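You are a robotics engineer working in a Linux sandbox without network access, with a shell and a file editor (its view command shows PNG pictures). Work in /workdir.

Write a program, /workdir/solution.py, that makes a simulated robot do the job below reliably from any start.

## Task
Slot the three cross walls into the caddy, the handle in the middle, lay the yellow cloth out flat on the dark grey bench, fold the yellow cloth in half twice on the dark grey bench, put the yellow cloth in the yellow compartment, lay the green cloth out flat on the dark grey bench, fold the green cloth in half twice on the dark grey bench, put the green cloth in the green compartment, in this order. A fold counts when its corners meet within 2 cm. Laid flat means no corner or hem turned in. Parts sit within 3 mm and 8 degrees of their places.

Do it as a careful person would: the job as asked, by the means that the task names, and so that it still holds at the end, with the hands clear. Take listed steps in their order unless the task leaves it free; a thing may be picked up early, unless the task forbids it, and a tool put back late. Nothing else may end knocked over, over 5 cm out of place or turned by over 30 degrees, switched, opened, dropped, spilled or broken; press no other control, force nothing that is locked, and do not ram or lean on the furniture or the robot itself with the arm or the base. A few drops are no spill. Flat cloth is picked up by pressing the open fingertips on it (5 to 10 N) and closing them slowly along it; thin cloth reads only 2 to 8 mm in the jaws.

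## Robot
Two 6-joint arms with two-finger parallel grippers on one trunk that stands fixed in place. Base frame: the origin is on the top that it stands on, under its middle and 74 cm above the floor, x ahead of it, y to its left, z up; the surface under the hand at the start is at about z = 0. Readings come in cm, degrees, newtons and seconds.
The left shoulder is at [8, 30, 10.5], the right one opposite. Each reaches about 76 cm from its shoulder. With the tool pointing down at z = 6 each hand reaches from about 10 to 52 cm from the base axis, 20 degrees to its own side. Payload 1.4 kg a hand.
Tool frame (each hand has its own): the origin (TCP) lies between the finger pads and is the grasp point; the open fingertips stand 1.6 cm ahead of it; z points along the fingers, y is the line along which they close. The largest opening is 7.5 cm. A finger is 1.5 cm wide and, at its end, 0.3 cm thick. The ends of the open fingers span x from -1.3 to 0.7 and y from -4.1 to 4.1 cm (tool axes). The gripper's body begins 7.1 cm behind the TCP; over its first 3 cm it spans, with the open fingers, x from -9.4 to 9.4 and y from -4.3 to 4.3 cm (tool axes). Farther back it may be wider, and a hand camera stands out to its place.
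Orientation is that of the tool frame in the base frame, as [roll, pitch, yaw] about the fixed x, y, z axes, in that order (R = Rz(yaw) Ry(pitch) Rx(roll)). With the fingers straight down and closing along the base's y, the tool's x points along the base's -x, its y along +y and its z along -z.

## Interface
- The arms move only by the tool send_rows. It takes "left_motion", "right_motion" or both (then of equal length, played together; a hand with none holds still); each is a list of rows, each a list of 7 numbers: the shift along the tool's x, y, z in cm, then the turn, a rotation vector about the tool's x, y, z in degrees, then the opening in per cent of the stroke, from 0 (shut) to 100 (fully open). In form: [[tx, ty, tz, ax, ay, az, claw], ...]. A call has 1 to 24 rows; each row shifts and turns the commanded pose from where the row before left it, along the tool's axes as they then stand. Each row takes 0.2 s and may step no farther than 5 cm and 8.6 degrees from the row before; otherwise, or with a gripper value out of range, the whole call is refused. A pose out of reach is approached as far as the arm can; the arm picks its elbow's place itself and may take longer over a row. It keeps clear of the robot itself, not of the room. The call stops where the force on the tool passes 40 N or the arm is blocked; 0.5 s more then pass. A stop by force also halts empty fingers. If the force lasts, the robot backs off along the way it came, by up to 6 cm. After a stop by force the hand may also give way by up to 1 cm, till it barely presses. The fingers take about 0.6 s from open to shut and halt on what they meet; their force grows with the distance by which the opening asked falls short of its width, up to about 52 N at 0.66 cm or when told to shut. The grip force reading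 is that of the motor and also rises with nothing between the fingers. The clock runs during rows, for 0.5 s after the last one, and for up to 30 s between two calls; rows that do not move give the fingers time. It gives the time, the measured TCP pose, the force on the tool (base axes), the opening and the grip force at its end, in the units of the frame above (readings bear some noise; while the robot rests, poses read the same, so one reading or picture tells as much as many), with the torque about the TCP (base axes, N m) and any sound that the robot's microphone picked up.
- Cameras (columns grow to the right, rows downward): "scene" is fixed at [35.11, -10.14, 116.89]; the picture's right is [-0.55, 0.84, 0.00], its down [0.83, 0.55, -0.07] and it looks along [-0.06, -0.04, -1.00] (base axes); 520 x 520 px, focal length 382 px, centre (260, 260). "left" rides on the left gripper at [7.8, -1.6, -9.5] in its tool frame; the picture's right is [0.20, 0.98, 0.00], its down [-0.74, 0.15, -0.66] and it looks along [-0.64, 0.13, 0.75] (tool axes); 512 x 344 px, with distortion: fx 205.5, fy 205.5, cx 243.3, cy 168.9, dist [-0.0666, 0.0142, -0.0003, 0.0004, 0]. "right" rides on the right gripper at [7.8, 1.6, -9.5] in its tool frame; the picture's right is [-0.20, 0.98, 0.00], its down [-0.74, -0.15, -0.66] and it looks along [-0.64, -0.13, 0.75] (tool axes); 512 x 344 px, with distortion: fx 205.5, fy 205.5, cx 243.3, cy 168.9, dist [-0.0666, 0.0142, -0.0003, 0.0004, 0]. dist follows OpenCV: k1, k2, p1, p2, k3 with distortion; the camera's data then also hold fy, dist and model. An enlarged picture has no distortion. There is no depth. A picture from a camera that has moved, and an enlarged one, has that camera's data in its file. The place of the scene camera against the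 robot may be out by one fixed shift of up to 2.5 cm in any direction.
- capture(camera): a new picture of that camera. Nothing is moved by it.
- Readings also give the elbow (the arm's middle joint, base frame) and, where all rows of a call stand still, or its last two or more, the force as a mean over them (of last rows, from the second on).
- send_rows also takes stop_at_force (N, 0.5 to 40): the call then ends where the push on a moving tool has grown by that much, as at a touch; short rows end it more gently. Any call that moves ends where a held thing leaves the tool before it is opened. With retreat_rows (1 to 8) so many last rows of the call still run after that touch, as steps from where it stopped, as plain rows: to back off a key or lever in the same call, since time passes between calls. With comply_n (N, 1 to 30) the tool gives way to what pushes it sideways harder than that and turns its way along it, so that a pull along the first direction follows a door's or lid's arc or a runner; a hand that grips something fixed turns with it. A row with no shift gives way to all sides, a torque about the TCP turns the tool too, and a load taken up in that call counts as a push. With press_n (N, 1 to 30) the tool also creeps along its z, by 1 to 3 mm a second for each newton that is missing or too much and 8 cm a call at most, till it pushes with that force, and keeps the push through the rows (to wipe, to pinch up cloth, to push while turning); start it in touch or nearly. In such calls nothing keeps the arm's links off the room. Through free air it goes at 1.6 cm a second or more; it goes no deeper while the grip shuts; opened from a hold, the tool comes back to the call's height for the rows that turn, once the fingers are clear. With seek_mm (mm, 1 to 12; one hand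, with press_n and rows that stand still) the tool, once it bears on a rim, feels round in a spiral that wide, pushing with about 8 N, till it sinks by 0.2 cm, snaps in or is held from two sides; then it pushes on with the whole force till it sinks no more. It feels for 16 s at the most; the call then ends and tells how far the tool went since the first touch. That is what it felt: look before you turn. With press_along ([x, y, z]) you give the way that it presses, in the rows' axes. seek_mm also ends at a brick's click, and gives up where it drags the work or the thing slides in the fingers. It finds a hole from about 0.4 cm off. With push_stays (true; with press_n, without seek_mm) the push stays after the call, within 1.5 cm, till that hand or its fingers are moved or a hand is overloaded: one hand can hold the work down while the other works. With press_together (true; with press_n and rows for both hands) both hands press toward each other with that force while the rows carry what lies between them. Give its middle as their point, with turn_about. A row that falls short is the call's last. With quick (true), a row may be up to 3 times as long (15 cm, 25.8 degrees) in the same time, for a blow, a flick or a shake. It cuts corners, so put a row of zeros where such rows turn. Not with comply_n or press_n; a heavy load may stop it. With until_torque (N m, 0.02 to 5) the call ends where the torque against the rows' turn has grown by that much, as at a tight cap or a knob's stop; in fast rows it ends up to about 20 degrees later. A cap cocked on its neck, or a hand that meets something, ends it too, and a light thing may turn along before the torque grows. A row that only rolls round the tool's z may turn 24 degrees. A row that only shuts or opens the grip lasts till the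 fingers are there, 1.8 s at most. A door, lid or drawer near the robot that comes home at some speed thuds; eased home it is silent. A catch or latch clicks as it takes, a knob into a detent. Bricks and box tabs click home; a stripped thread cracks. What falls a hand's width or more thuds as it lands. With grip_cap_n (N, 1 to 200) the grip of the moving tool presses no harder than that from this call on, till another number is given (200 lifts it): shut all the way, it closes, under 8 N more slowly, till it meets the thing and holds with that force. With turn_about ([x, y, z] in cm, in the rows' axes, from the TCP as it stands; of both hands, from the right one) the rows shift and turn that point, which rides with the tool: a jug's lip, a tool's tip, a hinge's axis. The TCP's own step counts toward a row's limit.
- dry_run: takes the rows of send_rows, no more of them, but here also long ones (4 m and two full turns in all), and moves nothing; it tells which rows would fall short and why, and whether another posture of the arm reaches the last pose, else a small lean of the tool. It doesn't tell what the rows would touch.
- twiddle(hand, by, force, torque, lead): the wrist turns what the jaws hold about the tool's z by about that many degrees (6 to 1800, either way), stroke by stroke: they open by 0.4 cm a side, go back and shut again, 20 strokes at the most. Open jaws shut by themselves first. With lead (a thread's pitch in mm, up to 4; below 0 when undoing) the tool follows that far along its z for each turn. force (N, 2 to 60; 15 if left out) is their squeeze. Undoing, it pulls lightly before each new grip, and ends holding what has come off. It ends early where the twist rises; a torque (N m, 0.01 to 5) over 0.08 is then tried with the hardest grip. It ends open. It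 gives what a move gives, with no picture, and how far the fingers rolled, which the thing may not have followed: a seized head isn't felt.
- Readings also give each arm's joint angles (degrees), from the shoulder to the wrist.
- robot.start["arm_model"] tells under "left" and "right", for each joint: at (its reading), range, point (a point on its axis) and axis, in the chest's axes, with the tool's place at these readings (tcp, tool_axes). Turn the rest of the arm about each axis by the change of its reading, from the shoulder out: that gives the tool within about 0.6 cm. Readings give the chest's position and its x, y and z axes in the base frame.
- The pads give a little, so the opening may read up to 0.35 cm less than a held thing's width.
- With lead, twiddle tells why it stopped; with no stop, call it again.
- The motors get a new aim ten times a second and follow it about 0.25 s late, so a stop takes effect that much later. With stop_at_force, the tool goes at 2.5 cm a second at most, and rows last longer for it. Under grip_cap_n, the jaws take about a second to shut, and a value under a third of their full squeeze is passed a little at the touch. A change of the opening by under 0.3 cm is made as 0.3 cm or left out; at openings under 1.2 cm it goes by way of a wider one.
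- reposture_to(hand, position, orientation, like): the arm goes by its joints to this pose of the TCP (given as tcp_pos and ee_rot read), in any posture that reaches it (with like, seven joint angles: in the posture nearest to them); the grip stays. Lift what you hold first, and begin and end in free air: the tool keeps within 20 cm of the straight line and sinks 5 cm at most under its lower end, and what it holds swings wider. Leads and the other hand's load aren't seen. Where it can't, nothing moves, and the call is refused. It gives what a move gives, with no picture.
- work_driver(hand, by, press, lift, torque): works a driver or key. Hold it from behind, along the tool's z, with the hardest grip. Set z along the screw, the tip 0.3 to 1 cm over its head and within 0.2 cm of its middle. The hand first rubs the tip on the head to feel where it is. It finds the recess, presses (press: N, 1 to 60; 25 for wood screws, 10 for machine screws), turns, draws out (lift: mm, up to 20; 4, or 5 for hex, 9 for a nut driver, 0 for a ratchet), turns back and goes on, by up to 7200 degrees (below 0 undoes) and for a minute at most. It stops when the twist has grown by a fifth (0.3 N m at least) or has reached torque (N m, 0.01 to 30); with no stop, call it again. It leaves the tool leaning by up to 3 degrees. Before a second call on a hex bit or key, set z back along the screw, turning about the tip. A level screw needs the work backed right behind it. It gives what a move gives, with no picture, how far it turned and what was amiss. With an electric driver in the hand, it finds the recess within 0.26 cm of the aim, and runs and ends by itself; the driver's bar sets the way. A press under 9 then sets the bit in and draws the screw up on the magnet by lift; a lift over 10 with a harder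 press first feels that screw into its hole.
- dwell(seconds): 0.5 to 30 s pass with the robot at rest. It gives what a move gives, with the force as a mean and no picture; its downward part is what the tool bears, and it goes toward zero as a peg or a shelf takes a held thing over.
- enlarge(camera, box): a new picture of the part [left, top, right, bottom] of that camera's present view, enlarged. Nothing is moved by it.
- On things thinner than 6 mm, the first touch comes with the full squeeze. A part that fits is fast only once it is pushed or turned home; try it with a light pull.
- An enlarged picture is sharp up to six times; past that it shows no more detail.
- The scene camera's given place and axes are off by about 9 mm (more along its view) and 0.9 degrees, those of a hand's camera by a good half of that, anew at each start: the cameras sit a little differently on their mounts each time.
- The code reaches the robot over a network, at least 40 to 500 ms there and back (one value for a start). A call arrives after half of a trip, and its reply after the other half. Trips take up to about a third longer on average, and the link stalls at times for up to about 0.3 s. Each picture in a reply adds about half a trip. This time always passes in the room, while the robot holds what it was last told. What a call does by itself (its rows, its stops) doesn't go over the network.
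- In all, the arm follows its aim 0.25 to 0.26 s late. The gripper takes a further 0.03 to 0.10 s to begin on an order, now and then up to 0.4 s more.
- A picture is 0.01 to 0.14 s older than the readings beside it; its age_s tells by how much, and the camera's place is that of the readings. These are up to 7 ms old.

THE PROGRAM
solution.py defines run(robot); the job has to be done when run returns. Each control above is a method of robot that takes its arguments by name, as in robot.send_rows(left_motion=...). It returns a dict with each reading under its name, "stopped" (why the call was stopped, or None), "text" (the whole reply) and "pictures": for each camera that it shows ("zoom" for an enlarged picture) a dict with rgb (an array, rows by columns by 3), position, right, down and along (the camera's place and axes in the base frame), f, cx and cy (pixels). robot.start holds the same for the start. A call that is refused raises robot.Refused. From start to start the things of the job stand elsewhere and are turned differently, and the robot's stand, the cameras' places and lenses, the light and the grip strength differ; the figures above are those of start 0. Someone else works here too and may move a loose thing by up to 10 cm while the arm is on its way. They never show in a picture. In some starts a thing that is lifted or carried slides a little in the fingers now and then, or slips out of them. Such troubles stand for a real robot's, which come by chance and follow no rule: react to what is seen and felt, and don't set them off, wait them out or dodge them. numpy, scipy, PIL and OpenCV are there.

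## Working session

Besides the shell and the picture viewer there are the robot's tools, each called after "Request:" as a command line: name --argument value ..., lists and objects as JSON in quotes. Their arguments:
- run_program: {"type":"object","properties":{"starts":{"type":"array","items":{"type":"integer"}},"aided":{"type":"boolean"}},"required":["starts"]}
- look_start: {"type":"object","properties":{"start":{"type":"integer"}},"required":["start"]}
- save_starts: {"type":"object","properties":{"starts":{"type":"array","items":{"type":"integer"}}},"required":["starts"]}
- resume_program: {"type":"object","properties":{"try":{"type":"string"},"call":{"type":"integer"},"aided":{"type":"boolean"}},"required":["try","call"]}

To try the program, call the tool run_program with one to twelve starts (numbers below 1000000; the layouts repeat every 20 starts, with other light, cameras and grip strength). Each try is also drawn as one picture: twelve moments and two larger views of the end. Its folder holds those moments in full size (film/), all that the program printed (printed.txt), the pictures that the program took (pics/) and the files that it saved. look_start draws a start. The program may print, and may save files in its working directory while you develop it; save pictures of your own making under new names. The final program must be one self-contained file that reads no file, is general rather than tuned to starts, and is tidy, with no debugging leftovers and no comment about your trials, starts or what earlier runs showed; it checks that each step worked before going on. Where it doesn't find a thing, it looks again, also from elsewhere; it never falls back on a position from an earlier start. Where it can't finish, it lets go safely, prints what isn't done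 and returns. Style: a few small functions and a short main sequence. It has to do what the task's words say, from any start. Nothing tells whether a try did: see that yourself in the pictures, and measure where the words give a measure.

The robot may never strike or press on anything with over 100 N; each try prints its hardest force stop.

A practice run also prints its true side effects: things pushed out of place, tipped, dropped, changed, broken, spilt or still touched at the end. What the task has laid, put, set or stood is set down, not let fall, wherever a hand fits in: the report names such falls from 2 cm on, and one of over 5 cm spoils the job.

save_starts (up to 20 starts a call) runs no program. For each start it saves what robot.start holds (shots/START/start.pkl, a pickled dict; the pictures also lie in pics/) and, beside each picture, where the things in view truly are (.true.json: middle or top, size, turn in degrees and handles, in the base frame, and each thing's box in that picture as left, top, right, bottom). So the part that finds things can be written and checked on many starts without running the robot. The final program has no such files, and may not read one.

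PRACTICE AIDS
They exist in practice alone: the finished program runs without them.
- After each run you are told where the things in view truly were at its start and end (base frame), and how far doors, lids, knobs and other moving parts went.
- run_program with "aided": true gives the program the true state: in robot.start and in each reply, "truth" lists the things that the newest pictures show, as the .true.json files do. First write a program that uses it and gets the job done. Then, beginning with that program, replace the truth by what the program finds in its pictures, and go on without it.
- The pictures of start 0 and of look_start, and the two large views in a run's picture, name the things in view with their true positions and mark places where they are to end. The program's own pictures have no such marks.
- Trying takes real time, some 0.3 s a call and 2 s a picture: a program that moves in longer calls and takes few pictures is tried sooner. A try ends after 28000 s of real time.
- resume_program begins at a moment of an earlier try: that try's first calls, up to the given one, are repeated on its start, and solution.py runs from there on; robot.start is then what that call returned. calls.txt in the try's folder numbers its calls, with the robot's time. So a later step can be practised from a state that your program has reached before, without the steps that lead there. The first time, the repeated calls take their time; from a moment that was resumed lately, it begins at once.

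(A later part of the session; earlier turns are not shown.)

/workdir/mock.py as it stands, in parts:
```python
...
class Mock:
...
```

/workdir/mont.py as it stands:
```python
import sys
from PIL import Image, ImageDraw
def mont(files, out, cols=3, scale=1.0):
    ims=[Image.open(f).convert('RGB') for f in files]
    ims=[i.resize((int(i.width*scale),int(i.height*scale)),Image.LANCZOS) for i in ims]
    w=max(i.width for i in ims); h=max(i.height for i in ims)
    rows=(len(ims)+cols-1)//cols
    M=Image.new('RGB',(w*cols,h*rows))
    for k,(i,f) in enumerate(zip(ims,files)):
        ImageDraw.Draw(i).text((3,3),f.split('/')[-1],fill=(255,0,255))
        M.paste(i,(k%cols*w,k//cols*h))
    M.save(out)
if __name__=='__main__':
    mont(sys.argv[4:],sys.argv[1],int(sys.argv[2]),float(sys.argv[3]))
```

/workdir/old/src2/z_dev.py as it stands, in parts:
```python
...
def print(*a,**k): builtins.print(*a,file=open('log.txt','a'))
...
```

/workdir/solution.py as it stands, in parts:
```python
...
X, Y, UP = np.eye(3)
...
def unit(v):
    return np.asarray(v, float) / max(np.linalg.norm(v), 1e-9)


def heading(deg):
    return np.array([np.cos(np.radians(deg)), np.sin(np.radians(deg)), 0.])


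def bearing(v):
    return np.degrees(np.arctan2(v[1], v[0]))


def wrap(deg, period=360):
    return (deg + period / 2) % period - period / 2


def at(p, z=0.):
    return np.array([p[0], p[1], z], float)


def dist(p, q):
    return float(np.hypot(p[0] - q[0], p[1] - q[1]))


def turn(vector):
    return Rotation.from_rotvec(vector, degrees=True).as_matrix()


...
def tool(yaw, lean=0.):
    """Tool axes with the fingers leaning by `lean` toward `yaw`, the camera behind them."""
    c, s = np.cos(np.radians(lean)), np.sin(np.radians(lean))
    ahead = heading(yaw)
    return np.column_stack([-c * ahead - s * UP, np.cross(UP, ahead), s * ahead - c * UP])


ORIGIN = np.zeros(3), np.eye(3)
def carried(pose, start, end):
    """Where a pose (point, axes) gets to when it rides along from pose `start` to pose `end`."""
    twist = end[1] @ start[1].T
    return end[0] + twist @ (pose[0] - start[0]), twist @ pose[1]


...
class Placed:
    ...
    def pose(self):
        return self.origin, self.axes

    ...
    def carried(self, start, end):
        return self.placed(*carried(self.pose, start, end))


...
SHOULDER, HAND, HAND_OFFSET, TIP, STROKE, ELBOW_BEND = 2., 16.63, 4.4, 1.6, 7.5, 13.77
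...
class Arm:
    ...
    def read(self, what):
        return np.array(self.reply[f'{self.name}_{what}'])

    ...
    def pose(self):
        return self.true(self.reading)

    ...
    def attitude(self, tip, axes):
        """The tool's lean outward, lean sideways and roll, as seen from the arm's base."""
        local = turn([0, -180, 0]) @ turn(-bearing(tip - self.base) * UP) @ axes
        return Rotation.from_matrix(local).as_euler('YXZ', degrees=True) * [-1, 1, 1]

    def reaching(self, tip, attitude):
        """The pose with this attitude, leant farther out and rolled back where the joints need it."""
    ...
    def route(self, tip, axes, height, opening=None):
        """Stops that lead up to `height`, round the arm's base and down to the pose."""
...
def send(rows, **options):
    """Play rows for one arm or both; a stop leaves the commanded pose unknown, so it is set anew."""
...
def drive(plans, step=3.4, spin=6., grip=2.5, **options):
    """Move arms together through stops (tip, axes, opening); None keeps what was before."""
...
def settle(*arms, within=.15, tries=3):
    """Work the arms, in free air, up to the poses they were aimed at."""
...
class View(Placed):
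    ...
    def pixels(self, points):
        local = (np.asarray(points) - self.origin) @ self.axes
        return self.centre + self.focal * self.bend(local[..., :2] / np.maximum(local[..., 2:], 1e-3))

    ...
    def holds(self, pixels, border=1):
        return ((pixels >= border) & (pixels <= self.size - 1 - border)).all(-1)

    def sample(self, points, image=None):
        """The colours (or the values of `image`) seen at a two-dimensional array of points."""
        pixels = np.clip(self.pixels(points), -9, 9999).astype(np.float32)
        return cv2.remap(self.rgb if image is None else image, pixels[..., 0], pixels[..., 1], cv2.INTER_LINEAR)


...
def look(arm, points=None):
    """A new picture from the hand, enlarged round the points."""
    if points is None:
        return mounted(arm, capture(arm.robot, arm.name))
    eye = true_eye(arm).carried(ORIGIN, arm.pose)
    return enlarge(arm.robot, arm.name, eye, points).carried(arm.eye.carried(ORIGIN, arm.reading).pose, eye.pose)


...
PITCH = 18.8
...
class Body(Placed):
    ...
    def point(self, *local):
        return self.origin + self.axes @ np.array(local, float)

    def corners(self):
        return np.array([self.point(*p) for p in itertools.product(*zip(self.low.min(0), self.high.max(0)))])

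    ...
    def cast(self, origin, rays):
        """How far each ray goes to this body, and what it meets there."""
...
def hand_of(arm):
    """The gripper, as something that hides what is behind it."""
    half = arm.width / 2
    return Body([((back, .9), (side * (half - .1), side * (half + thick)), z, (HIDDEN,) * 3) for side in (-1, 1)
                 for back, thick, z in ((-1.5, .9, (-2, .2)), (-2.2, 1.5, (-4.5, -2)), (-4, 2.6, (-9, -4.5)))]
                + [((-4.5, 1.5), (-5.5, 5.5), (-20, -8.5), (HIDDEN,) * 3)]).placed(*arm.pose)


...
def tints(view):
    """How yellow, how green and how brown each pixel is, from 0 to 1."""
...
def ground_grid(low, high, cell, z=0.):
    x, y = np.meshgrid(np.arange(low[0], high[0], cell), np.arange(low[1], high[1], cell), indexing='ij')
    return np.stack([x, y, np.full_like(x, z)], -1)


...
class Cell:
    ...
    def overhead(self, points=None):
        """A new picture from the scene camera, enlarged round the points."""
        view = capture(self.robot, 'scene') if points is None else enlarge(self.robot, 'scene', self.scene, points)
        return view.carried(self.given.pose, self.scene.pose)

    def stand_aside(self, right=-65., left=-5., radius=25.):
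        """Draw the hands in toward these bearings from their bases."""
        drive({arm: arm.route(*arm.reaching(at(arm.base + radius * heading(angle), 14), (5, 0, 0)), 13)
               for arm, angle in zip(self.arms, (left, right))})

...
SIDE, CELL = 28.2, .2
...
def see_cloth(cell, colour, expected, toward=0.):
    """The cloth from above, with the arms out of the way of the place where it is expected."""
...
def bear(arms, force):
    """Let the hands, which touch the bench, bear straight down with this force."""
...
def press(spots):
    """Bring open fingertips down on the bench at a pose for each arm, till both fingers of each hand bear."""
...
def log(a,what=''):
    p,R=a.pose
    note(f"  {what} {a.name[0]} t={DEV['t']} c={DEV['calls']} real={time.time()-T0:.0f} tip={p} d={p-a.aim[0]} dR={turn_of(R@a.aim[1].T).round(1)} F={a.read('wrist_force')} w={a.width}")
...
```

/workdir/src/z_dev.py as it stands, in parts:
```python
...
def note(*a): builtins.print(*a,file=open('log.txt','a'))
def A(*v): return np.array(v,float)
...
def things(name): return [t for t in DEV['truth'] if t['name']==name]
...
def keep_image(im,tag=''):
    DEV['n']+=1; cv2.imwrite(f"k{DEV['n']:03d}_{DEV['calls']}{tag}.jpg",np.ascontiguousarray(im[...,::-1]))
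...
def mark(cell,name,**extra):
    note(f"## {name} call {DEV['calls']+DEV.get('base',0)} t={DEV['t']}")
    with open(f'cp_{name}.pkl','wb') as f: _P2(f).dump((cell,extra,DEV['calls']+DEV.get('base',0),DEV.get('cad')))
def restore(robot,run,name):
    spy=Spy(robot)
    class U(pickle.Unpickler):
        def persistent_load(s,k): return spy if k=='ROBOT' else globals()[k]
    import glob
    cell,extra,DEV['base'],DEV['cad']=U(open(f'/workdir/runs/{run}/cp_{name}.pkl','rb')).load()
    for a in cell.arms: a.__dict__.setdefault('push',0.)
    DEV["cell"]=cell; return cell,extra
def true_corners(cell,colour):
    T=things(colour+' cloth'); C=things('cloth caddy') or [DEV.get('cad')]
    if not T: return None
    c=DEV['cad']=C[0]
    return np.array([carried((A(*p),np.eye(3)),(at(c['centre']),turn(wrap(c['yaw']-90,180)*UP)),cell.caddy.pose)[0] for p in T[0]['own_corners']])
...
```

View /workdir/v/m.png

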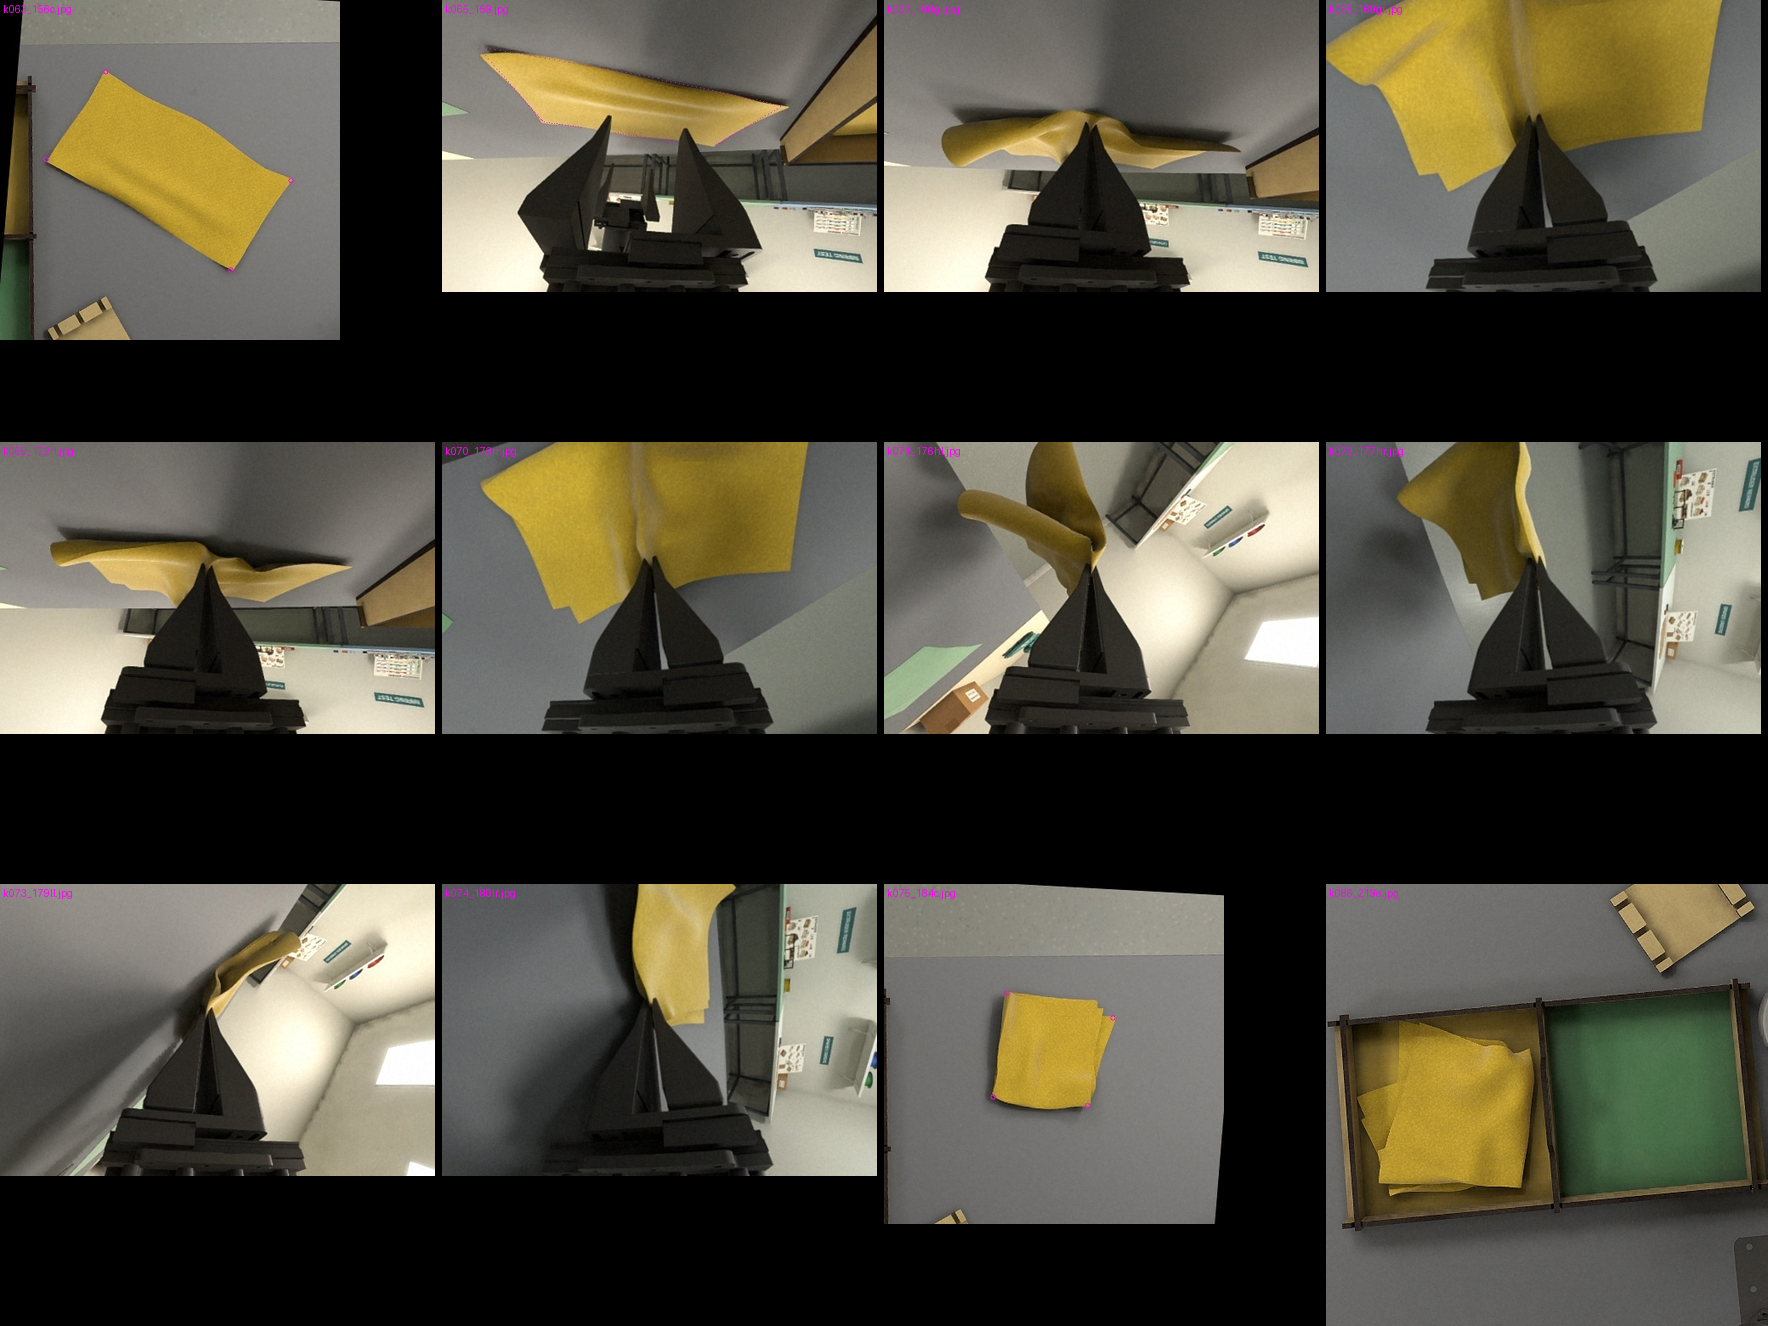

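```bash
cd /workdir && mkdir -p old/src6 && cp src/* old/src6/ && cat > x_lib.py <<'E'
def sight_corner(arm, view, colour, corners, k):
    corner = corners[k]
    way = unit(unit(corner - corners[k - 1]) + unit(corner - corners[(k + 1) % 4]))
    grid = ground_grid(corner - 3.5, corner + 3.5, .1, .2)
    labels, _ = ndimage.label(ndimage.binary_opening(view.sample(grid, tints(view)[colour]) > .5))
    points = grid[labels == 1 + np.argmax(np.bincount(labels.ravel(), minlength=2)[1:])]
    if len(points) < 100: return None
    found = at(points[points @ way > (points @ way).max() - .15].mean(0))
    ring = np.array([found + .8 * heading(a) for a in range(0, 360, 45)])
    clear = view.holds(view.pixels(ring)).all() and np.isinf(hand_of(arm).cast(view.origin, ring - view.origin)[0]).all()
    return found if clear and dist(found, corner) < 2.5 else None
def sight_corners(arm, colour, corners):
    view=look(arm); C=[sight_corner(arm,view,colour,corners,k) for k in range(4)]
    im=view.rgb.copy()
    for c in C:
        if c is not None: cv2.circle(im,tuple(int(x) for x in view.pixels(c+.2*UP)),3,(255,0,255),1)
    keep_image(im,'s'+arm.name[0]); note('   corners',arm.name,[None if c is None else (c-o)[:2] for c,o in zip(C,corners)])
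    ok=[c-o for c,o in zip(C,corners) if c is not None]
    return np.array([o+(np.mean(ok,0) if ok else 0) if c is None else c for c,o in zip(C,corners)])
def tr(tag,arms=(),frame=None):
    cell=DEV['cell']; colour=DEV['colour']
    for a in arms: keep_image(look(a).rgb,tag[:2]+a.name[0])
    if not arms or not things(colour+' cloth'): cell.overhead()
    P=true_corners(cell,colour)
    if P is None: return note('  ',tag,'unseen')
    if frame is not None: P=(P-at(frame[0]))@turn(frame[1]*UP)
    D=sorted(np.linalg.norm(a-b) for a,b in itertools.combinations(P,2))
    note(f"   {tag:8s} w {A(*[a.width for a in arms])} d {A(*D).round(1)} P {' '.join(str(p.round(1)) for p in P)}")
class Hold:
    def __init__(s, spots, middle, angle):
        s.arms, s.middle, s.angle = list(spots), middle, angle
        s.hands={a:carried(p,(middle,turn(angle*UP)),ORIGIN) for a,p in spots.items()}
    def poses(s, middle, angle, tilt=0., apart=0.):
        frame = middle, turn(angle * UP) @ turn(tilt * X)
        return {a: carried((tip - a.side * apart * X, axes), ORIGIN, frame) for a, (tip, axes) in s.hands.items()}
    def move(s, *stops, opening=None, **how):
        poses = [s.poses(*stop) for stop in stops]
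        drive({a: [(*pose[a], opening) for pose in poses] for a in s.arms}, **how)
def shut(arms,last=0.,n=6):
    send({arm: [[0] * 6 + [100 * o / STROKE] for o in (*np.linspace(arm.opening, 1.3, n+1)[1:], last)] for arm in arms})
    for arm in arms: arm.opening=last
def ridge1(cell,colour,patch,inset=7.,opening=5.5,last=0.,tilts=(50,30)):
    arm=cell.right; C=patch.corners; ang=patch.angle
    def spot(C):
        a,b=C[[1,2]].mean(0),C[[0,3]].mean(0); return a+inset*unit(b-a), bearing(C[0]+C[1]-C[2]-C[3])-90
    p,ang=spot(C); arm.move(*arm.route(p+9*UP,tool(ang),12,opening))
    p,ang=spot(sight_corners(arm,colour,C)); F=(p,ang); tr('before',(),F)
    press({arm:(p,tool(ang))}); shut([arm],last); tr('gathered',[arm],F)
    h=Hold({arm:(at(arm.pose[0]),tool(ang))},p,ang); bear([arm],0)
    h.move((p+2.5*UP,ang),step=1.5); h.move((p+6*UP,ang),step=1.5); tr('raised',[arm],F)
    end,a2=A(30,-30,0),-90; way=heading(a2-90); hang=(SIDE-opening)/2+.5
    stops = [(end - back * way + height * UP, a2, tilts[1] + (tilts[0] - tilts[1]) * back / 18) for back, height in ((18, hang + 2), (16.5, hang +.4), (9, hang - 2.5), (1.5, 2.4), (0, 1.2))]
    h.move((p+14*UP,ang),stops[0],step=1.5,spin=4); tr('hung',[arm],(stops[0][0],a2)); keep_image(look(cell.left).rgb,'L')
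    h.move(*stops[1:],step=1.2); tr('laid',[arm],(end,a2))
    back = np.sin(np.radians(tilts[1])) * way + np.cos(np.radians(tilts[1])) * UP
    h.move((end + 1.6 * UP, a2, tilts[1]), opening=2.2, grip=.8)
    h.move((end + 1.6 * UP + 3.5 * back, a2, tilts[1]), (end + 3.5 * back + 7 * UP, a2, tilts[1] / 2), step=1.2, spin=4)
    patch=see_cloth(cell,colour,end); tr('done',(),(end,a2)); return patch
def put_centre(cell,colour,patch,opening=5.5,yaw=0,last=0.,off=(0,0)):
    arm=cell.right; C=patch.corners; p=patch.origin+patch.axes@A(*off,0); ang=patch.angle+yaw; F=(p,patch.angle)
    arm.move(*arm.route(p+3*UP,tool(ang),9,opening))
    press({arm:(p+.2*UP,tool(ang))}); shut([arm],last); tr('gathered',[arm],F); bear([arm],0)
    arm.move((p+5*UP,),step=1.5); arm.move((p+13*UP,),step=1.5); tr('raised',[arm],F)
    ca=wrap(bearing(cell.caddy.axes[:, 0]),180); ca+=90*round((ang-ca)/90)
    q=cell.caddy.point((1 if colour == 'yellow' else -1) * PITCH / 2, 0, .5)+turn((ca-yaw)*UP)@A(*off,0)
    arm.move((q+13*UP,tool(ca)),step=2); arm.move((q+3*UP,),step=1.2); settle(arm,tries=1); arm.move((q+.4*UP,),step=.8); tr('down',[arm],(q,ca-yaw))
    bear([arm],2); arm.move((None,None,opening),grip=.6); bear([arm],0); tr('opened',[arm],(q,ca-yaw)); arm.move((q+9*UP,),step=1.5)
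    cell.stand_aside(); keep_image(cell.overhead(cell.caddy.corners()).rgb,'e'); tr('END',(),(q,ca-yaw))
E
cat > mk.sh <<'E'
cd /workdir; cat src/[a-y]_*.py src/z_dev.py x_lib.py $1 > solution.py
E
cat > e19.py <<'E'
def run(robot):
    cell,extra=restore(robot,'039_start9','yellowonce'); colour=DEV['colour']='yellow'; DEV['v']=0
    try:
        p=ridge1(cell,colour,extra['p']); mark(cell,'twice',p=p)
        put_centre(cell,colour,p,yaw=0)
    except Exception: note(traceback.format_exc())
E
bash mk.sh e19.py && python3 -c "import ast;ast.parse(open('solution.py').read())" && cat mock.py | head -40
```

```text
import sys, pickle, json, numpy as np, runpy, copy
from scipy.spatial.transform import Rotation as Rot
class Mock:
    class Refused(Exception): pass
    def __init__(s,n):
        s.start=pickle.load(open(f'shots/{n}/start.pkl','rb')); s.start['truth']=json.load(open(f'shots/{n}/pics/000_scene.true.json'))['things']
        s.r=dict(s.start); s.n=0
    def _rep(s): s.r=dict(s.r); s.r['text']=''; return s.r
    def reposture_to(s,hand,position,orientation,**k):
        s.r=dict(s.r); s.r[hand+'_tcp_pos']=position; s.r[hand+'_ee_rot']=orientation; return s._rep()
    def send_rows(s,left_motion=None,right_motion=None,**k):
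        s.r=dict(s.r); json.dumps([left_motion,right_motion,k])
        if left_motion and right_motion: assert len(left_motion)==len(right_motion)
        for h,m in (('left',left_motion),('right',right_motion)):
            if not m: continue
            assert 1<=len(m)<=24
            p=np.array(s.r[h+'_tcp_pos']); R=Rot.from_euler('xyz',s.r[h+'_ee_rot'],degrees=True)
            for r in m:
                assert np.linalg.norm(r[:3])<=5 and np.linalg.norm(r[3:6])<=8.6, r
                p=p+R.apply(r[:3]); R=R*Rot.from_rotvec(r[3:6],degrees=True)
            s.r[h+'_tcp_pos']=p.tolist(); s.r[h+'_ee_rot']=R.as_euler('xyz',degrees=True).tolist(); s.r[h+'_gripper_width']=max(.2,m[-1][6]*.075)
        s.r['t']=round(s.r['t']+.2*len(left_motion or right_motion)+.8,1)
        return s._rep()
    def capture(s,camera): return s.enlarge(camera,None,camera)
    def dry_run(s,**k): return s._rep()
    def dwell(s,seconds): return s._rep()
    def enlarge(s,camera,box,key='zoom'):
        r=dict(s._rep()); r['pictures']={key:s.start['pictures'][camera]}; return r
if __name__=='__main__':
    import os; g={}; exec(open('solution.py').read(),g); m=Mock(int(sys.argv[1]))
    os.makedirs('/tmp/mock',exist_ok=True); os.chdir('/tmp/mock'); os.system('rm -f *')
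    fit0=g['fit']
    g['fit']=lambda v,b,w,o=(),**k: fit0(v,b,w,o,**k) if v.size[0]==v.size[1] else (b,.5)
    g['Arm'].width=property(lambda a: float(a.read('gripper_width')) if a.read('gripper_width')>.25 else type('W',(float,),{'__lt__':lambda s,o:True,'__gt__':lambda s,o:True})(.4))
    g['solve_errors']=lambda arms,s,c:(c,[1]*6)
    g['run'](m); print(open('log.txt').read()[-int(sys.argv[2]) if len(sys.argv)>2 else -1500:])
```

Request:
resume_program --try "039_start9" --call 156 --aided true

```text
start 9: the program ran to its end; ended at 371 s after 60 calls; force stops 0; side effects: none; picture: runs/040_start9/film.png
truly, at the start (base frame, cm): end wall middle [23.6, -17.8, 2.3], turned -176.0 degrees; handle wall middle [23.4, -14.6, 3.6], turned -176.0 degrees; end wall middle [23.2, -11.4, 2.3], turned -176.0 degrees; yellow cloth middle [38.0, -60.6, 0.0], its own corners [[48.3, -78.5, 0.1], [53.4, -51.4, -3.7], [28.5, -43.4, 0.1], [21.0, -70.5, 0.1]], 100% lying open; dark grey bench top [13.5, -29.0, 0.0], turned 90.0 degrees; yellow compartment top [35.4, 5.5, 0.5], turned 90.0 degrees; green cloth middle [13.1, -61.0, 0.1], its own corners [[27.7, -75.6, 0.1], [27.8, -47.5, 0.2], [-0.6, -46.9, 0.1], [-0.7, -75.0, 0.1]], 100% lying open; green compartment top [16.6, 5.5, 0.5], turned 90.0 degrees; wall rest middle [23.4, -14.6, 0.8], turned 94.0 degrees; cloth caddy middle [26.0, 5.5, 2.0], turned 90.0 degrees
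truly, at the end (base frame, cm): end wall middle [44.8, 5.4, 2.3], turned -90.0 degrees; handle wall middle [26.0, 5.5, 3.6], turned -90.0 degrees; end wall middle [7.2, 5.4, 2.3], turned -90.0 degrees; yellow cloth middle [33.5, 1.1, 2.4], its own corners [[33.7, -9.1, 0.1], [42.0, -0.3, 0.6], [41.7, 2.6, 0.6], [31.0, -8.1, 0.6]], 26% lying open; dark grey bench top [13.5, -29.0, 0.0], turned 90.0 degrees; yellow compartment top [35.4, 5.5, 0.5], turned 90.0 degrees; green cloth middle [13.1, -61.0, 0.0], its own corners [[27.7, -75.6, 0.1], [27.7, -47.4, 0.1], [-0.6, -46.9, 0.1], [-0.7, -75.1, 0.1]], 100% lying open; green compartment top [16.6, 5.5, 0.5], turned 90.0 degrees; cloth caddy middle [26.0, 5.5, 2.0], turned 90.0 degrees; wall rest middle [11.3, -12.4, 0.8], turned 119.0 degrees; wipes carton middle [-13.0, 24.0, 5.5], turned 86.0 degrees
```

```bash
cd /workdir && grep -v "level\|touch" runs/040_start9/log.txt | cut -c1-220; python3 mont.py v/m.png 4 0.8 runs/040_start9/k*.jpg
```

```text
   corners right [array([-0.38, -0.14]), None, array([-0.36, -0.87]), array([-0.15, -0.13])]
   before   w [] d [ 0.2  0.7 27.8 27.8 28.  28. ] P [  6.9 -13.8   0.1] [ 6.8 14.2  0.2] [ 6.9 14.   0.1] [  6.2 -13.8   0.1]
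   gathered w [0.28] d [ 0.3  2.1 19.5 19.7 20.9 21.2] P [10.7 -7.8  0.1] [ 7.4 11.4  0.2] [ 7.6 11.6  0.1] [ 9.3 -9.5  0.1]
   raised   w [0.24] d [ 0.2  2.7 11.1 11.2 13.3 13.4] P [10.8 -3.6  0.1] [9.  7.5 0.2] [9.1 7.4 0.1] [ 9.4 -5.9  0.1]
   hung     w [0.24] d [1.  3.7 3.8 4.3 5.1 5.7] P [ 8.4 -2.8  4.4] [7.6 1.4 3.6] [4.6 0.3 1.7] [ 5.1 -0.4  1.3]
   laid     w [0.24] d [0.6 2.8 3.5 4.1 6.2 6.7] P [10.1  8.3  0.1] [ 8.6 10.7  0.1] [ 5.  12.5  0.1] [ 5.6 12.5  0.1]
  see yellow at [ 35.88 -31.29] -14.0 size [14.75 15.77] area 192 TRUE open 0.28 top 2.7 d [0.5 3.  3.5 3.9 6.2 6.5] corners [ 38.3 -40.1   0.1] [ 40.9 -38.7   0.1] [ 42.4 -35.1   0.2] [ 42.5 -35.6   0.1]
   done     w [] d [0.5 3.  3.5 3.9 6.2 6.5] P [10.1  8.3  0.1] [ 8.7 10.9  0.1] [ 5.1 12.4  0.2] [ 5.6 12.5  0.1]
## twice call 186 t=310.6
   gathered w [0.28] d [0.4 1.8 2.1 3.5 5.2 5.5] P [ 4.2 -7.4  0.1] [ 5.9 -4.4  0.6] [ 6.9 -3.   0.1] [ 7.1 -2.7  0.1]
   raised   w [0.28] d [ 1.9  5.8  9.7 11.4 12.1 13.3] P [ 1.3 -8.2  0.1] [ 6.4 -3.1 11.3] [ 5.9 -2.3  9.6] [ 4.3 -3.2  0.1]
   down     w [0.28] d [ 2.3  2.7 14.1 15.3 15.5 16.5] P [ -2.4 -14.5   0.1] [ 6.6 -3.7  0.9] [ 6.1 -1.5  0.6] [ -4.9 -13.8   1. ]
   opened   w [5.52] d [ 2.4  2.8 12.8 14.1 14.2 15.1] P [ -1.8 -14.6   0.1] [ 6.8 -5.1  0.7] [ 6.1 -2.8  0.6] [ -4.4 -13.6   0.6]
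   END      w [] d [ 2.9  2.9 12.1 13.5 14.2 15.1] P [ -1.7 -14.6   0.1] [ 6.6 -5.8  0.6] [ 6.3 -2.9  0.6] [ -4.4 -13.6   0.6]
```

View /workdir/v/m.png

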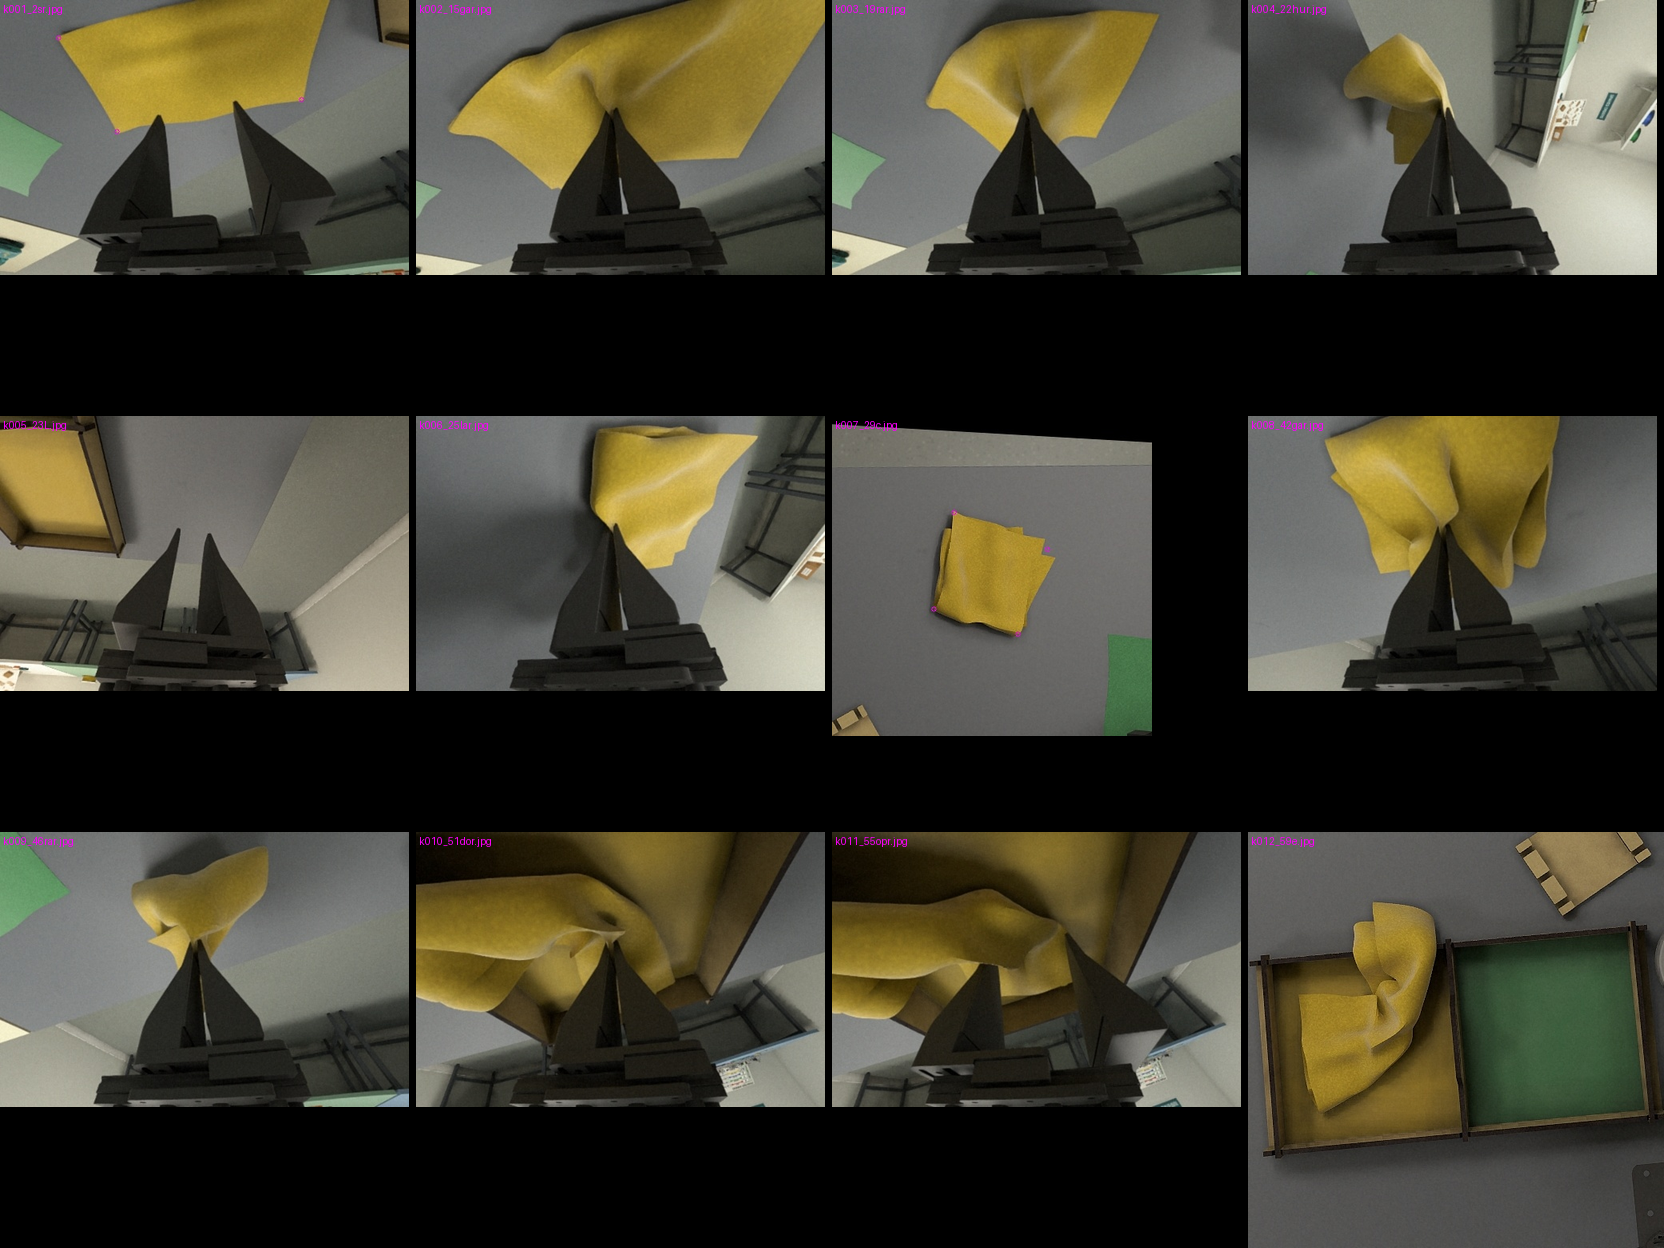

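```bash
cd /workdir && cat >> x_lib.py <<'E'
def twist(cell,patch,goal,by,inset=0.):
    arm=cell.right; off=patch.axes@A(-inset,0,0); p=patch.origin+off; q=goal+turn(by*UP)@off
    yaw=patch.angle+180*round((bearing(p-arm.base)-by/2-patch.angle)/180)
    arm.move(*arm.route(p+2*UP,tool(yaw),9,7.5)); settle(arm,tries=1); arm.move((p+.2*UP,),step=.6); bear([arm],6); log(arm,'on')
    arm.move((q+.2*UP,tool(yaw+by)),step=1.2,spin=3); log(arm,'turned'); bear([arm],0); arm.move((q+6*UP,),step=2)
def carry2(cell,colour,patch,opening=4.5,out=.7,tilt=35,inset=1.3,leans=(25,32),extra=0.,high=1.,rel=4.5):
    C=patch.corners; L,R=cell.arms   # patch x along the strip, away from the robot
    def spots_of(Cs):
        S={}
        for a,C in Cs.items():
            k,j,o=(0,1,3) if a is L else (3,2,0)
            way=unit(C[j]-C[k]); ac=np.cross(UP,way)*a.side
            lean=leans[a is R]
            S[a]=(C[k]+(opening/2-out)*way+inset*ac+lean/90*UP,tool(bearing(ac),lean))
        return S
    S=spots_of({L:C,R:C}); mid=at(S[L][0]+S[R][0])/2; ang=patch.angle-90; h=Hold(S,mid,ang)
    drive({a:a.route(*a.reaching(p[0],a.attitude(*p)),10,opening) for a,p in h.poses(mid+8*UP,ang,apart=4).items()})
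    h.move((mid+5*UP,ang,0,1.5))
    S=spots_of({a:sight_corners(a,colour,C) for a in cell.arms}); F=(patch.origin,patch.angle); tr('before',(),F)
    press(S); shut(cell.arms); tr('gathered',cell.arms,F)
    h=Hold({a:(at(a.pose[0],p[0][2]),p[1]) for a,p in S.items()},mid,ang); bear(cell.arms,0)
    way=heading(ang-90); r=SIDE/2-(opening-out); run=2*r+extra
    arc=[(mid+run/2*(1-np.cos(t))*way+(.85*r*np.sin(t)+high*t/np.pi)*UP,ang,tilt*t/np.pi) for t in np.radians([25,50,70,90,110,130,155,180])]
    h.move(*arc[:4],step=1.2); tr('top',cell.arms,F); h.move(*arc[4:],step=1.2); tr('down',cell.arms,F)
    end=arc[-1][0]
    h.move((end+.4*rel*way+.2*rel*UP,ang,tilt),opening=rel,grip=.6); tr('opened',cell.arms,F)
    h.move((end+(.4*rel+3)*way+(.2*rel+3)*UP,ang,tilt),(end+(.4*rel+3)*way+9*UP,ang,tilt/2,3),step=1.2,spin=4)
    patch=see_cloth(cell,colour,patch.origin); tr('done',(),F); return patch
E
cat > e19.py <<'E'
def run(robot):
    cell,extra=restore(robot,'039_start9','yellowonce'); colour=DEV['colour']='yellow'; DEV['v']=0
    try:
        p=extra['p']; twist(cell,p,A(34,-16,0),-90-p.angle,2)
        p=see_cloth(cell,colour,A(34,-16,0)); mark(cell,'turned',p=p)
        p=carry2(cell,colour,p); mark(cell,'twice',p=p)
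    except Exception: note(traceback.format_exc())
E
bash mk.sh e19.py && cat > mockr.py <<'E'
import sys,pickle,os,numpy as np
from mock import Mock
g={}; exec(open('solution.py').read(),g); m=Mock(int(sys.argv[1]))
os.makedirs('/tmp/mock',exist_ok=True); os.chdir('/tmp/mock'); os.system('rm -f *')
r0=g['restore']
def restore(robot,run,name):
    cell,e=r0(robot,run,name)
    for a in cell.arms: m.r.update({k:v for k,v in a.reply.items() if k.startswith(a.name)})
    return cell,e
g['restore']=restore
def see(cell,colour,expected,toward=0.):
    cell.stand_aside(); s=eval(sys.argv[2]) if len(sys.argv)>2 else (28,14)
    pts=g['ground_grid']((-s[0]/2,-s[1]/2),(s[0]/2,s[1]/2),.2).reshape(-1,3)+expected
    return g['Patch'](cell.scene,pts,toward)
g['see_cloth']=see; g['sight_corners']=lambda a,c,C:C
g['run'](m); print(''.join(l for l in open('log.txt') if 'level' not in l and 'touch' not in l and ' P [' not in l)[-1500:])
E
python3 mockr.py 9
```

```text
  on r t=8.4 c=4 real=0 tip=[ 31.82 -20.4   -1.27] d=[-0.98  0.3  -1.47] dR=[-0.6  1.   2. ] F=[-0.9  2.8 -2.9] w=7.5
  turned r t=13.4 c=5 real=0 tip=[ 32.37 -13.72  -0.65] d=[-1.63  0.28 -0.85] dR=[-1.2  1.   1. ] F=[-0.9  2.8 -2.9] w=7.5
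## turned call 164 t=21.2
Traceback (most recent call last):
  File "<string>", line 1422, in run
  File "<string>", line 1412, in carry2
  File "<string>", line 1358, in move
  File "<string>", line 283, in drive
  File "<string>", line 222, in between
  File "<string>", line 217, in reaching
Trouble: the right hand cannot reach [ 23.  -22.2  -0.4]
```

```bash
cd /workdir && sed -i 's/p=carry2(cell,colour,p)/p=carry2(cell,colour,p,tilt=12,leans=(27,29))/' e19.py && bash mk.sh e19.py && python3 mockr.py 9 && cat geo.py | head -60
```

```text
  on r t=8.4 c=4 real=0 tip=[ 31.82 -20.4   -1.27] d=[-0.98  0.3  -1.47] dR=[-0.6  1.   2. ] F=[-0.9  2.8 -2.9] w=7.5
  turned r t=13.4 c=5 real=0 tip=[ 32.37 -13.72  -0.65] d=[-1.63  0.28 -0.85] dR=[-1.2  1.   1. ] F=[-0.9  2.8 -2.9] w=7.5
## turned call 164 t=21.2
Traceback (most recent call last):
  File "<string>", line 1422, in run
  File "<string>", line 1416, in carry2
  File "/workdir/mockr.py", line 12, in see
    cell.stand_aside(); s=eval(sys.argv[2]) if len(sys.argv)>2 else (28,14)
    ~~~~~~~~~~~~~~~~^^
  File "<string>", line 727, in stand_aside
  File "<string>", line 283, in drive
  File "<string>", line 222, in between
  File "<string>", line 217, in reaching
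Trouble: the right hand cannot reach [ 17.8 -25.1  13. ]


exec(open('/workdir/src/a_head.py').read()+open('/workdir/src/b_arm.py').read())
np.set_printoptions(precision=1,suppress=True,linewidth=200)
def A(*v): return np.array(v,float)
BL,BR=A(6,30,10.5),A(6,-30,10.5)
def marg(b,p,R):
    q=inverse(b,p,R); return min((q-JOINT_LOW).min(),(JOINT_HIGH-q).min(),q[2]-ELBOW_BEND-10),q
def spheres(b,p,R,side,w=5.5):
    q=inverse(b,p,R); an=link_angles(q); o=heading(q[0]); S=[]
    pts=[b+SHOULDER*o]
    for l,a in zip(LINKS,an): pts.append(pts[-1]+l*(np.sin(a)*o+np.cos(a)*UP))
    for t in np.linspace(0,1,10): S.append((*(pts[0]+t*(pts[1]-pts[0])),4.5))
    for t in np.linspace(0,1,10): S.append((*(pts[1]+t*(pts[2]-pts[1])),4.))
    out=np.sin(an[2]-np.pi/2)*o+np.cos(an[2]-np.pi/2)*UP
    for t in (0,4,7.5): S.append((*(pts[3]+t*out),3.6))
    for z in (-10,-13,-16,-19): S.append((*(p+R@A(-4.4,0,z)),3.1))
    S.append((*(p+R@A(8,-1.6*side,-12)),1.7)); S.append((*(p+R@A(3,-1*side,-12.7)),.6)); S.append((*(p+R@A(-8.2,0,-11)),1.4))
    for y in (-3.5,0,3.5):
        for x in (-8.2,-4.4,-.8): S.append((*(p+R@A(x,y,-8)),1.2))
    return np.array(S)
def clear(l,r):
    a,b=spheres(BL,*l,1),spheres(BR,*r,-1)
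    d=np.linalg.norm(a[:,None,:3]-b[None,:,:3],axis=2)-a[:,None,3]-b[None,:,3]
    i,j=np.unravel_index(d.argmin(),d.shape); return d.min(),i,j
def pair(c,psi,half,ll,rl,face=False,tilt=0,way=None):
    d=heading(psi); T=np.eye(3) if not tilt else turn(tilt*np.cross(UP,heading(way)))
    return (c-half*d,T@tool(psi,ll)),(c+half*d,T@tool(psi+180*face,rl))
def show(tag,l,r):
    ml,ql=marg(BL,*l); mr,qr=marg(BR,*r); c=clear(l,r)
    print(f'{tag:34s} L {ml:5.1f} {ql} R {mr:5.1f} {qr} clear {c[0]:.1f} {c[1]},{c[2]}')
if __name__=='__main__':
    for psi,ry,rl,ll,h in ((-60,0,-25,25,4.5),(-60,0,-15,20,5.65),(-60,0,-5,15,7.5),(-70,1,25,25,5.35),(-70,1,15,20,7.4),(-30,0,-20,20,5.75)):
        show(f'meas {psi} {ry} {rl} {ll}',*pair(A(34,-19,5),psi,h,ll,rl,ry))
    for c in ((26,-21),(31,-22.7),(34,-22)):
        for psi in (0,-10,-20,-35,-50):
            for ll,rl in ((25,-20),(35,-12)): show(f'{c} {psi} {ll} {rl}',*pair(A(*c,0),psi,5.75,ll,rl))
```

```bash
cd /workdir && sed -i 's/(end+(.4\*rel+3)\*way+9\*UP,ang,tilt\/2,3),step=1.2,spin=4)/(end+(.4*rel+3)*way+8*UP,ang,tilt\/2),(end-6*way+11*UP,ang,0,3),step=1.2,spin=4)/' x_lib.py && bash mk.sh e19.py && python3 mockr.py 9 | tail -5
```

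```text
  on r t=8.4 c=4 real=0 tip=[ 31.82 -20.4   -1.27] d=[-0.98  0.3  -1.47] dR=[-0.6  1.   2. ] F=[-0.9  2.8 -2.9] w=7.5
  turned r t=13.4 c=5 real=0 tip=[ 32.37 -13.72  -0.65] d=[-1.63  0.28 -0.85] dR=[-1.2  1.   1. ] F=[-0.9  2.8 -2.9] w=7.5
## turned call 164 t=21.2
## twice call 196 t=69.0
```

Request:
resume_program --try "039_start9" --call 156 --aided true

```text
start 9: the program ran to its end; ended at 337 s after 40 calls; force stops 0; side effects: none; picture: runs/041_start9/film.png
truly, at the start (base frame, cm): end wall middle [23.6, -17.8, 2.3], turned -176.0 degrees; handle wall middle [23.4, -14.6, 3.6], turned -176.0 degrees; end wall middle [23.2, -11.4, 2.3], turned -176.0 degrees; yellow cloth middle [38.0, -60.6, 0.0], its own corners [[48.3, -78.5, 0.1], [53.4, -51.4, -3.7], [28.5, -43.4, 0.1], [21.0, -70.5, 0.1]], 100% lying open; dark grey bench top [13.5, -29.0, 0.0], turned 90.0 degrees; yellow compartment top [35.4, 5.5, 0.5], turned 90.0 degrees; green cloth middle [13.1, -61.0, 0.1], its own corners [[27.7, -75.6, 0.1], [27.8, -47.5, 0.2], [-0.6, -46.9, 0.1], [-0.7, -75.0, 0.1]], 100% lying open; green compartment top [16.6, 5.5, 0.5], turned 90.0 degrees; wall rest middle [23.4, -14.6, 0.8], turned 94.0 degrees; cloth caddy middle [26.0, 5.5, 2.0], turned 90.0 degrees
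truly, at the end (base frame, cm): end wall middle [44.8, 5.4, 2.3], turned -90.0 degrees; handle wall middle [26.0, 5.5, 3.6], turned -90.0 degrees; end wall middle [7.2, 5.4, 2.3], turned -90.0 degrees; yellow cloth middle [27.5, -16.2, 0.5], its own corners [[20.6, -22.3, 0.2], [22.0, -22.2, 1.4], [21.8, -22.5, 1.5], [21.0, -21.5, 0.1]], 27% lying open; dark grey bench top [13.5, -29.0, 0.0], turned 90.0 degrees; yellow compartment top [35.4, 5.5, 0.5], turned 90.0 degrees; green cloth middle [13.1, -61.0, 0.0], its own corners [[27.7, -75.6, 0.1], [27.7, -47.4, 0.1], [-0.6, -46.9, 0.1], [-0.7, -75.1, 0.1]], 100% lying open; green compartment top [16.6, 5.5, 0.5], turned 90.0 degrees; cloth caddy middle [26.0, 5.5, 2.0], turned 90.0 degrees; wall rest middle [11.3, -12.4, 0.8], turned 119.0 degrees
```

```bash
cd /workdir && cat > sh.sh <<'E'
r=$(ls -d runs/*/ | tail -1); echo $r; grep -v "level\|touch\|^  File\|^    [a-z~^]" $r/log.txt | sed 's/ real=[0-9]*//; s/  */ /g; s/\[ /[/g; s/ \]/]/g; s/array//g' | cut -c1-220; python3 mont.py v/m.png ${1:-4} ${2:-0.7} $r/k*.jpg
E
bash sh.sh
```

```text
runs/041_start9/
 on r t=271.6 c=4 tip=[32.78 -20.65 0.13] d=[-0.02 0.04 -0.07] dR=[0.1 -0.1 -0.2] F=[-0.6 -0.7 8.2] w=7.48
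 turned r t=276.6 c=5 tip=[33.74 -14.44 0.11] d=[-0.26 -0.44 -0.09] dR=[-0.5 0.5 0.7] F=[3.3 -1.7 5.2] w=7.48
 see yellow at [33.71 -15.96] 2.4 size [28.57 14.79] area 385 TRUE open 0.53 top 1.2 d [0.2 0.8 27.9 28. 28.1 28.2] corners [19.8 -23.4 0.2] [47.9 -22. 0.2] [47.7 -22. 0.1] [19.9 -22.6 0.1]
## turned call 165 t=284.2
 corners left [([0.12, -0.22]), None, ([0.3 , 0.22]), ([-0.05, -0.43])]
 corners right [([-0.38, -0.42]), ([-1.19, 0.79]), None, ([-0.22, -0.22])]
 before w [] d [0.2 0.8 27.9 28. 28.1 28.2] P [-14.2 -6.9 0.2] [14. -6.6 0.2] [13.8 -6.6 0.1] [-14.1 -6.1 0.1]
 gathered w [0.44 0.28] d [0.3 0.9 24.3 24.3 24.3 24.3] P [-12.7 -7. 0.2] [11.7 -6.4 0.4] [11.7 -6.7 0.3] [-12.6 -6.1 0.1]
 top w [0.36 0.24] d [0.2 0.8 17. 17. 17. 17.] P [-12.6 -6.2 0.2] [1.5 -6.6 9.7] [1.5 -6.8 9.7] [-12.5 -5.5 0.1]
 down w [0.36 0.24] d [0.3 0.9 4.9 5.1 5.1 5.2] P [-13.5 -5.7 0.2] [-8.6 -6.6 1.4] [-8.5 -6.9 1.3] [-13.1 -4.9 0.1]
 opened w [4.52 4.52] d [0.4 0.9 1.8 1.8 1.9 1.9] P [-13.5 -5.7 0.2] [-12. -5.7 1.4] [-12.3 -6. 1.5] [-13.1 -4.9 0.1]
 see yellow at [27.48 -15.89] -4.8 size [14.35 14.75] area 190 TRUE open 0.27 top 2.6 d [0.4 0.9 1.8 1.8 1.8 1.9] corners [20.4 -22.2 0.2] [21.8 -22.1 1.4] [21.6 -22.4 1.5] [20.8 -21.4 0.1]
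 done w [] d [0.4 0.9 1.8 1.8 1.8 1.9] P [-13.5 -5.7 0.2] [-12.1 -5.7 1.4] [-12.3 -6. 1.5] [-13.1 -4.9 0.1]
## twice call 196 t=336.4
```

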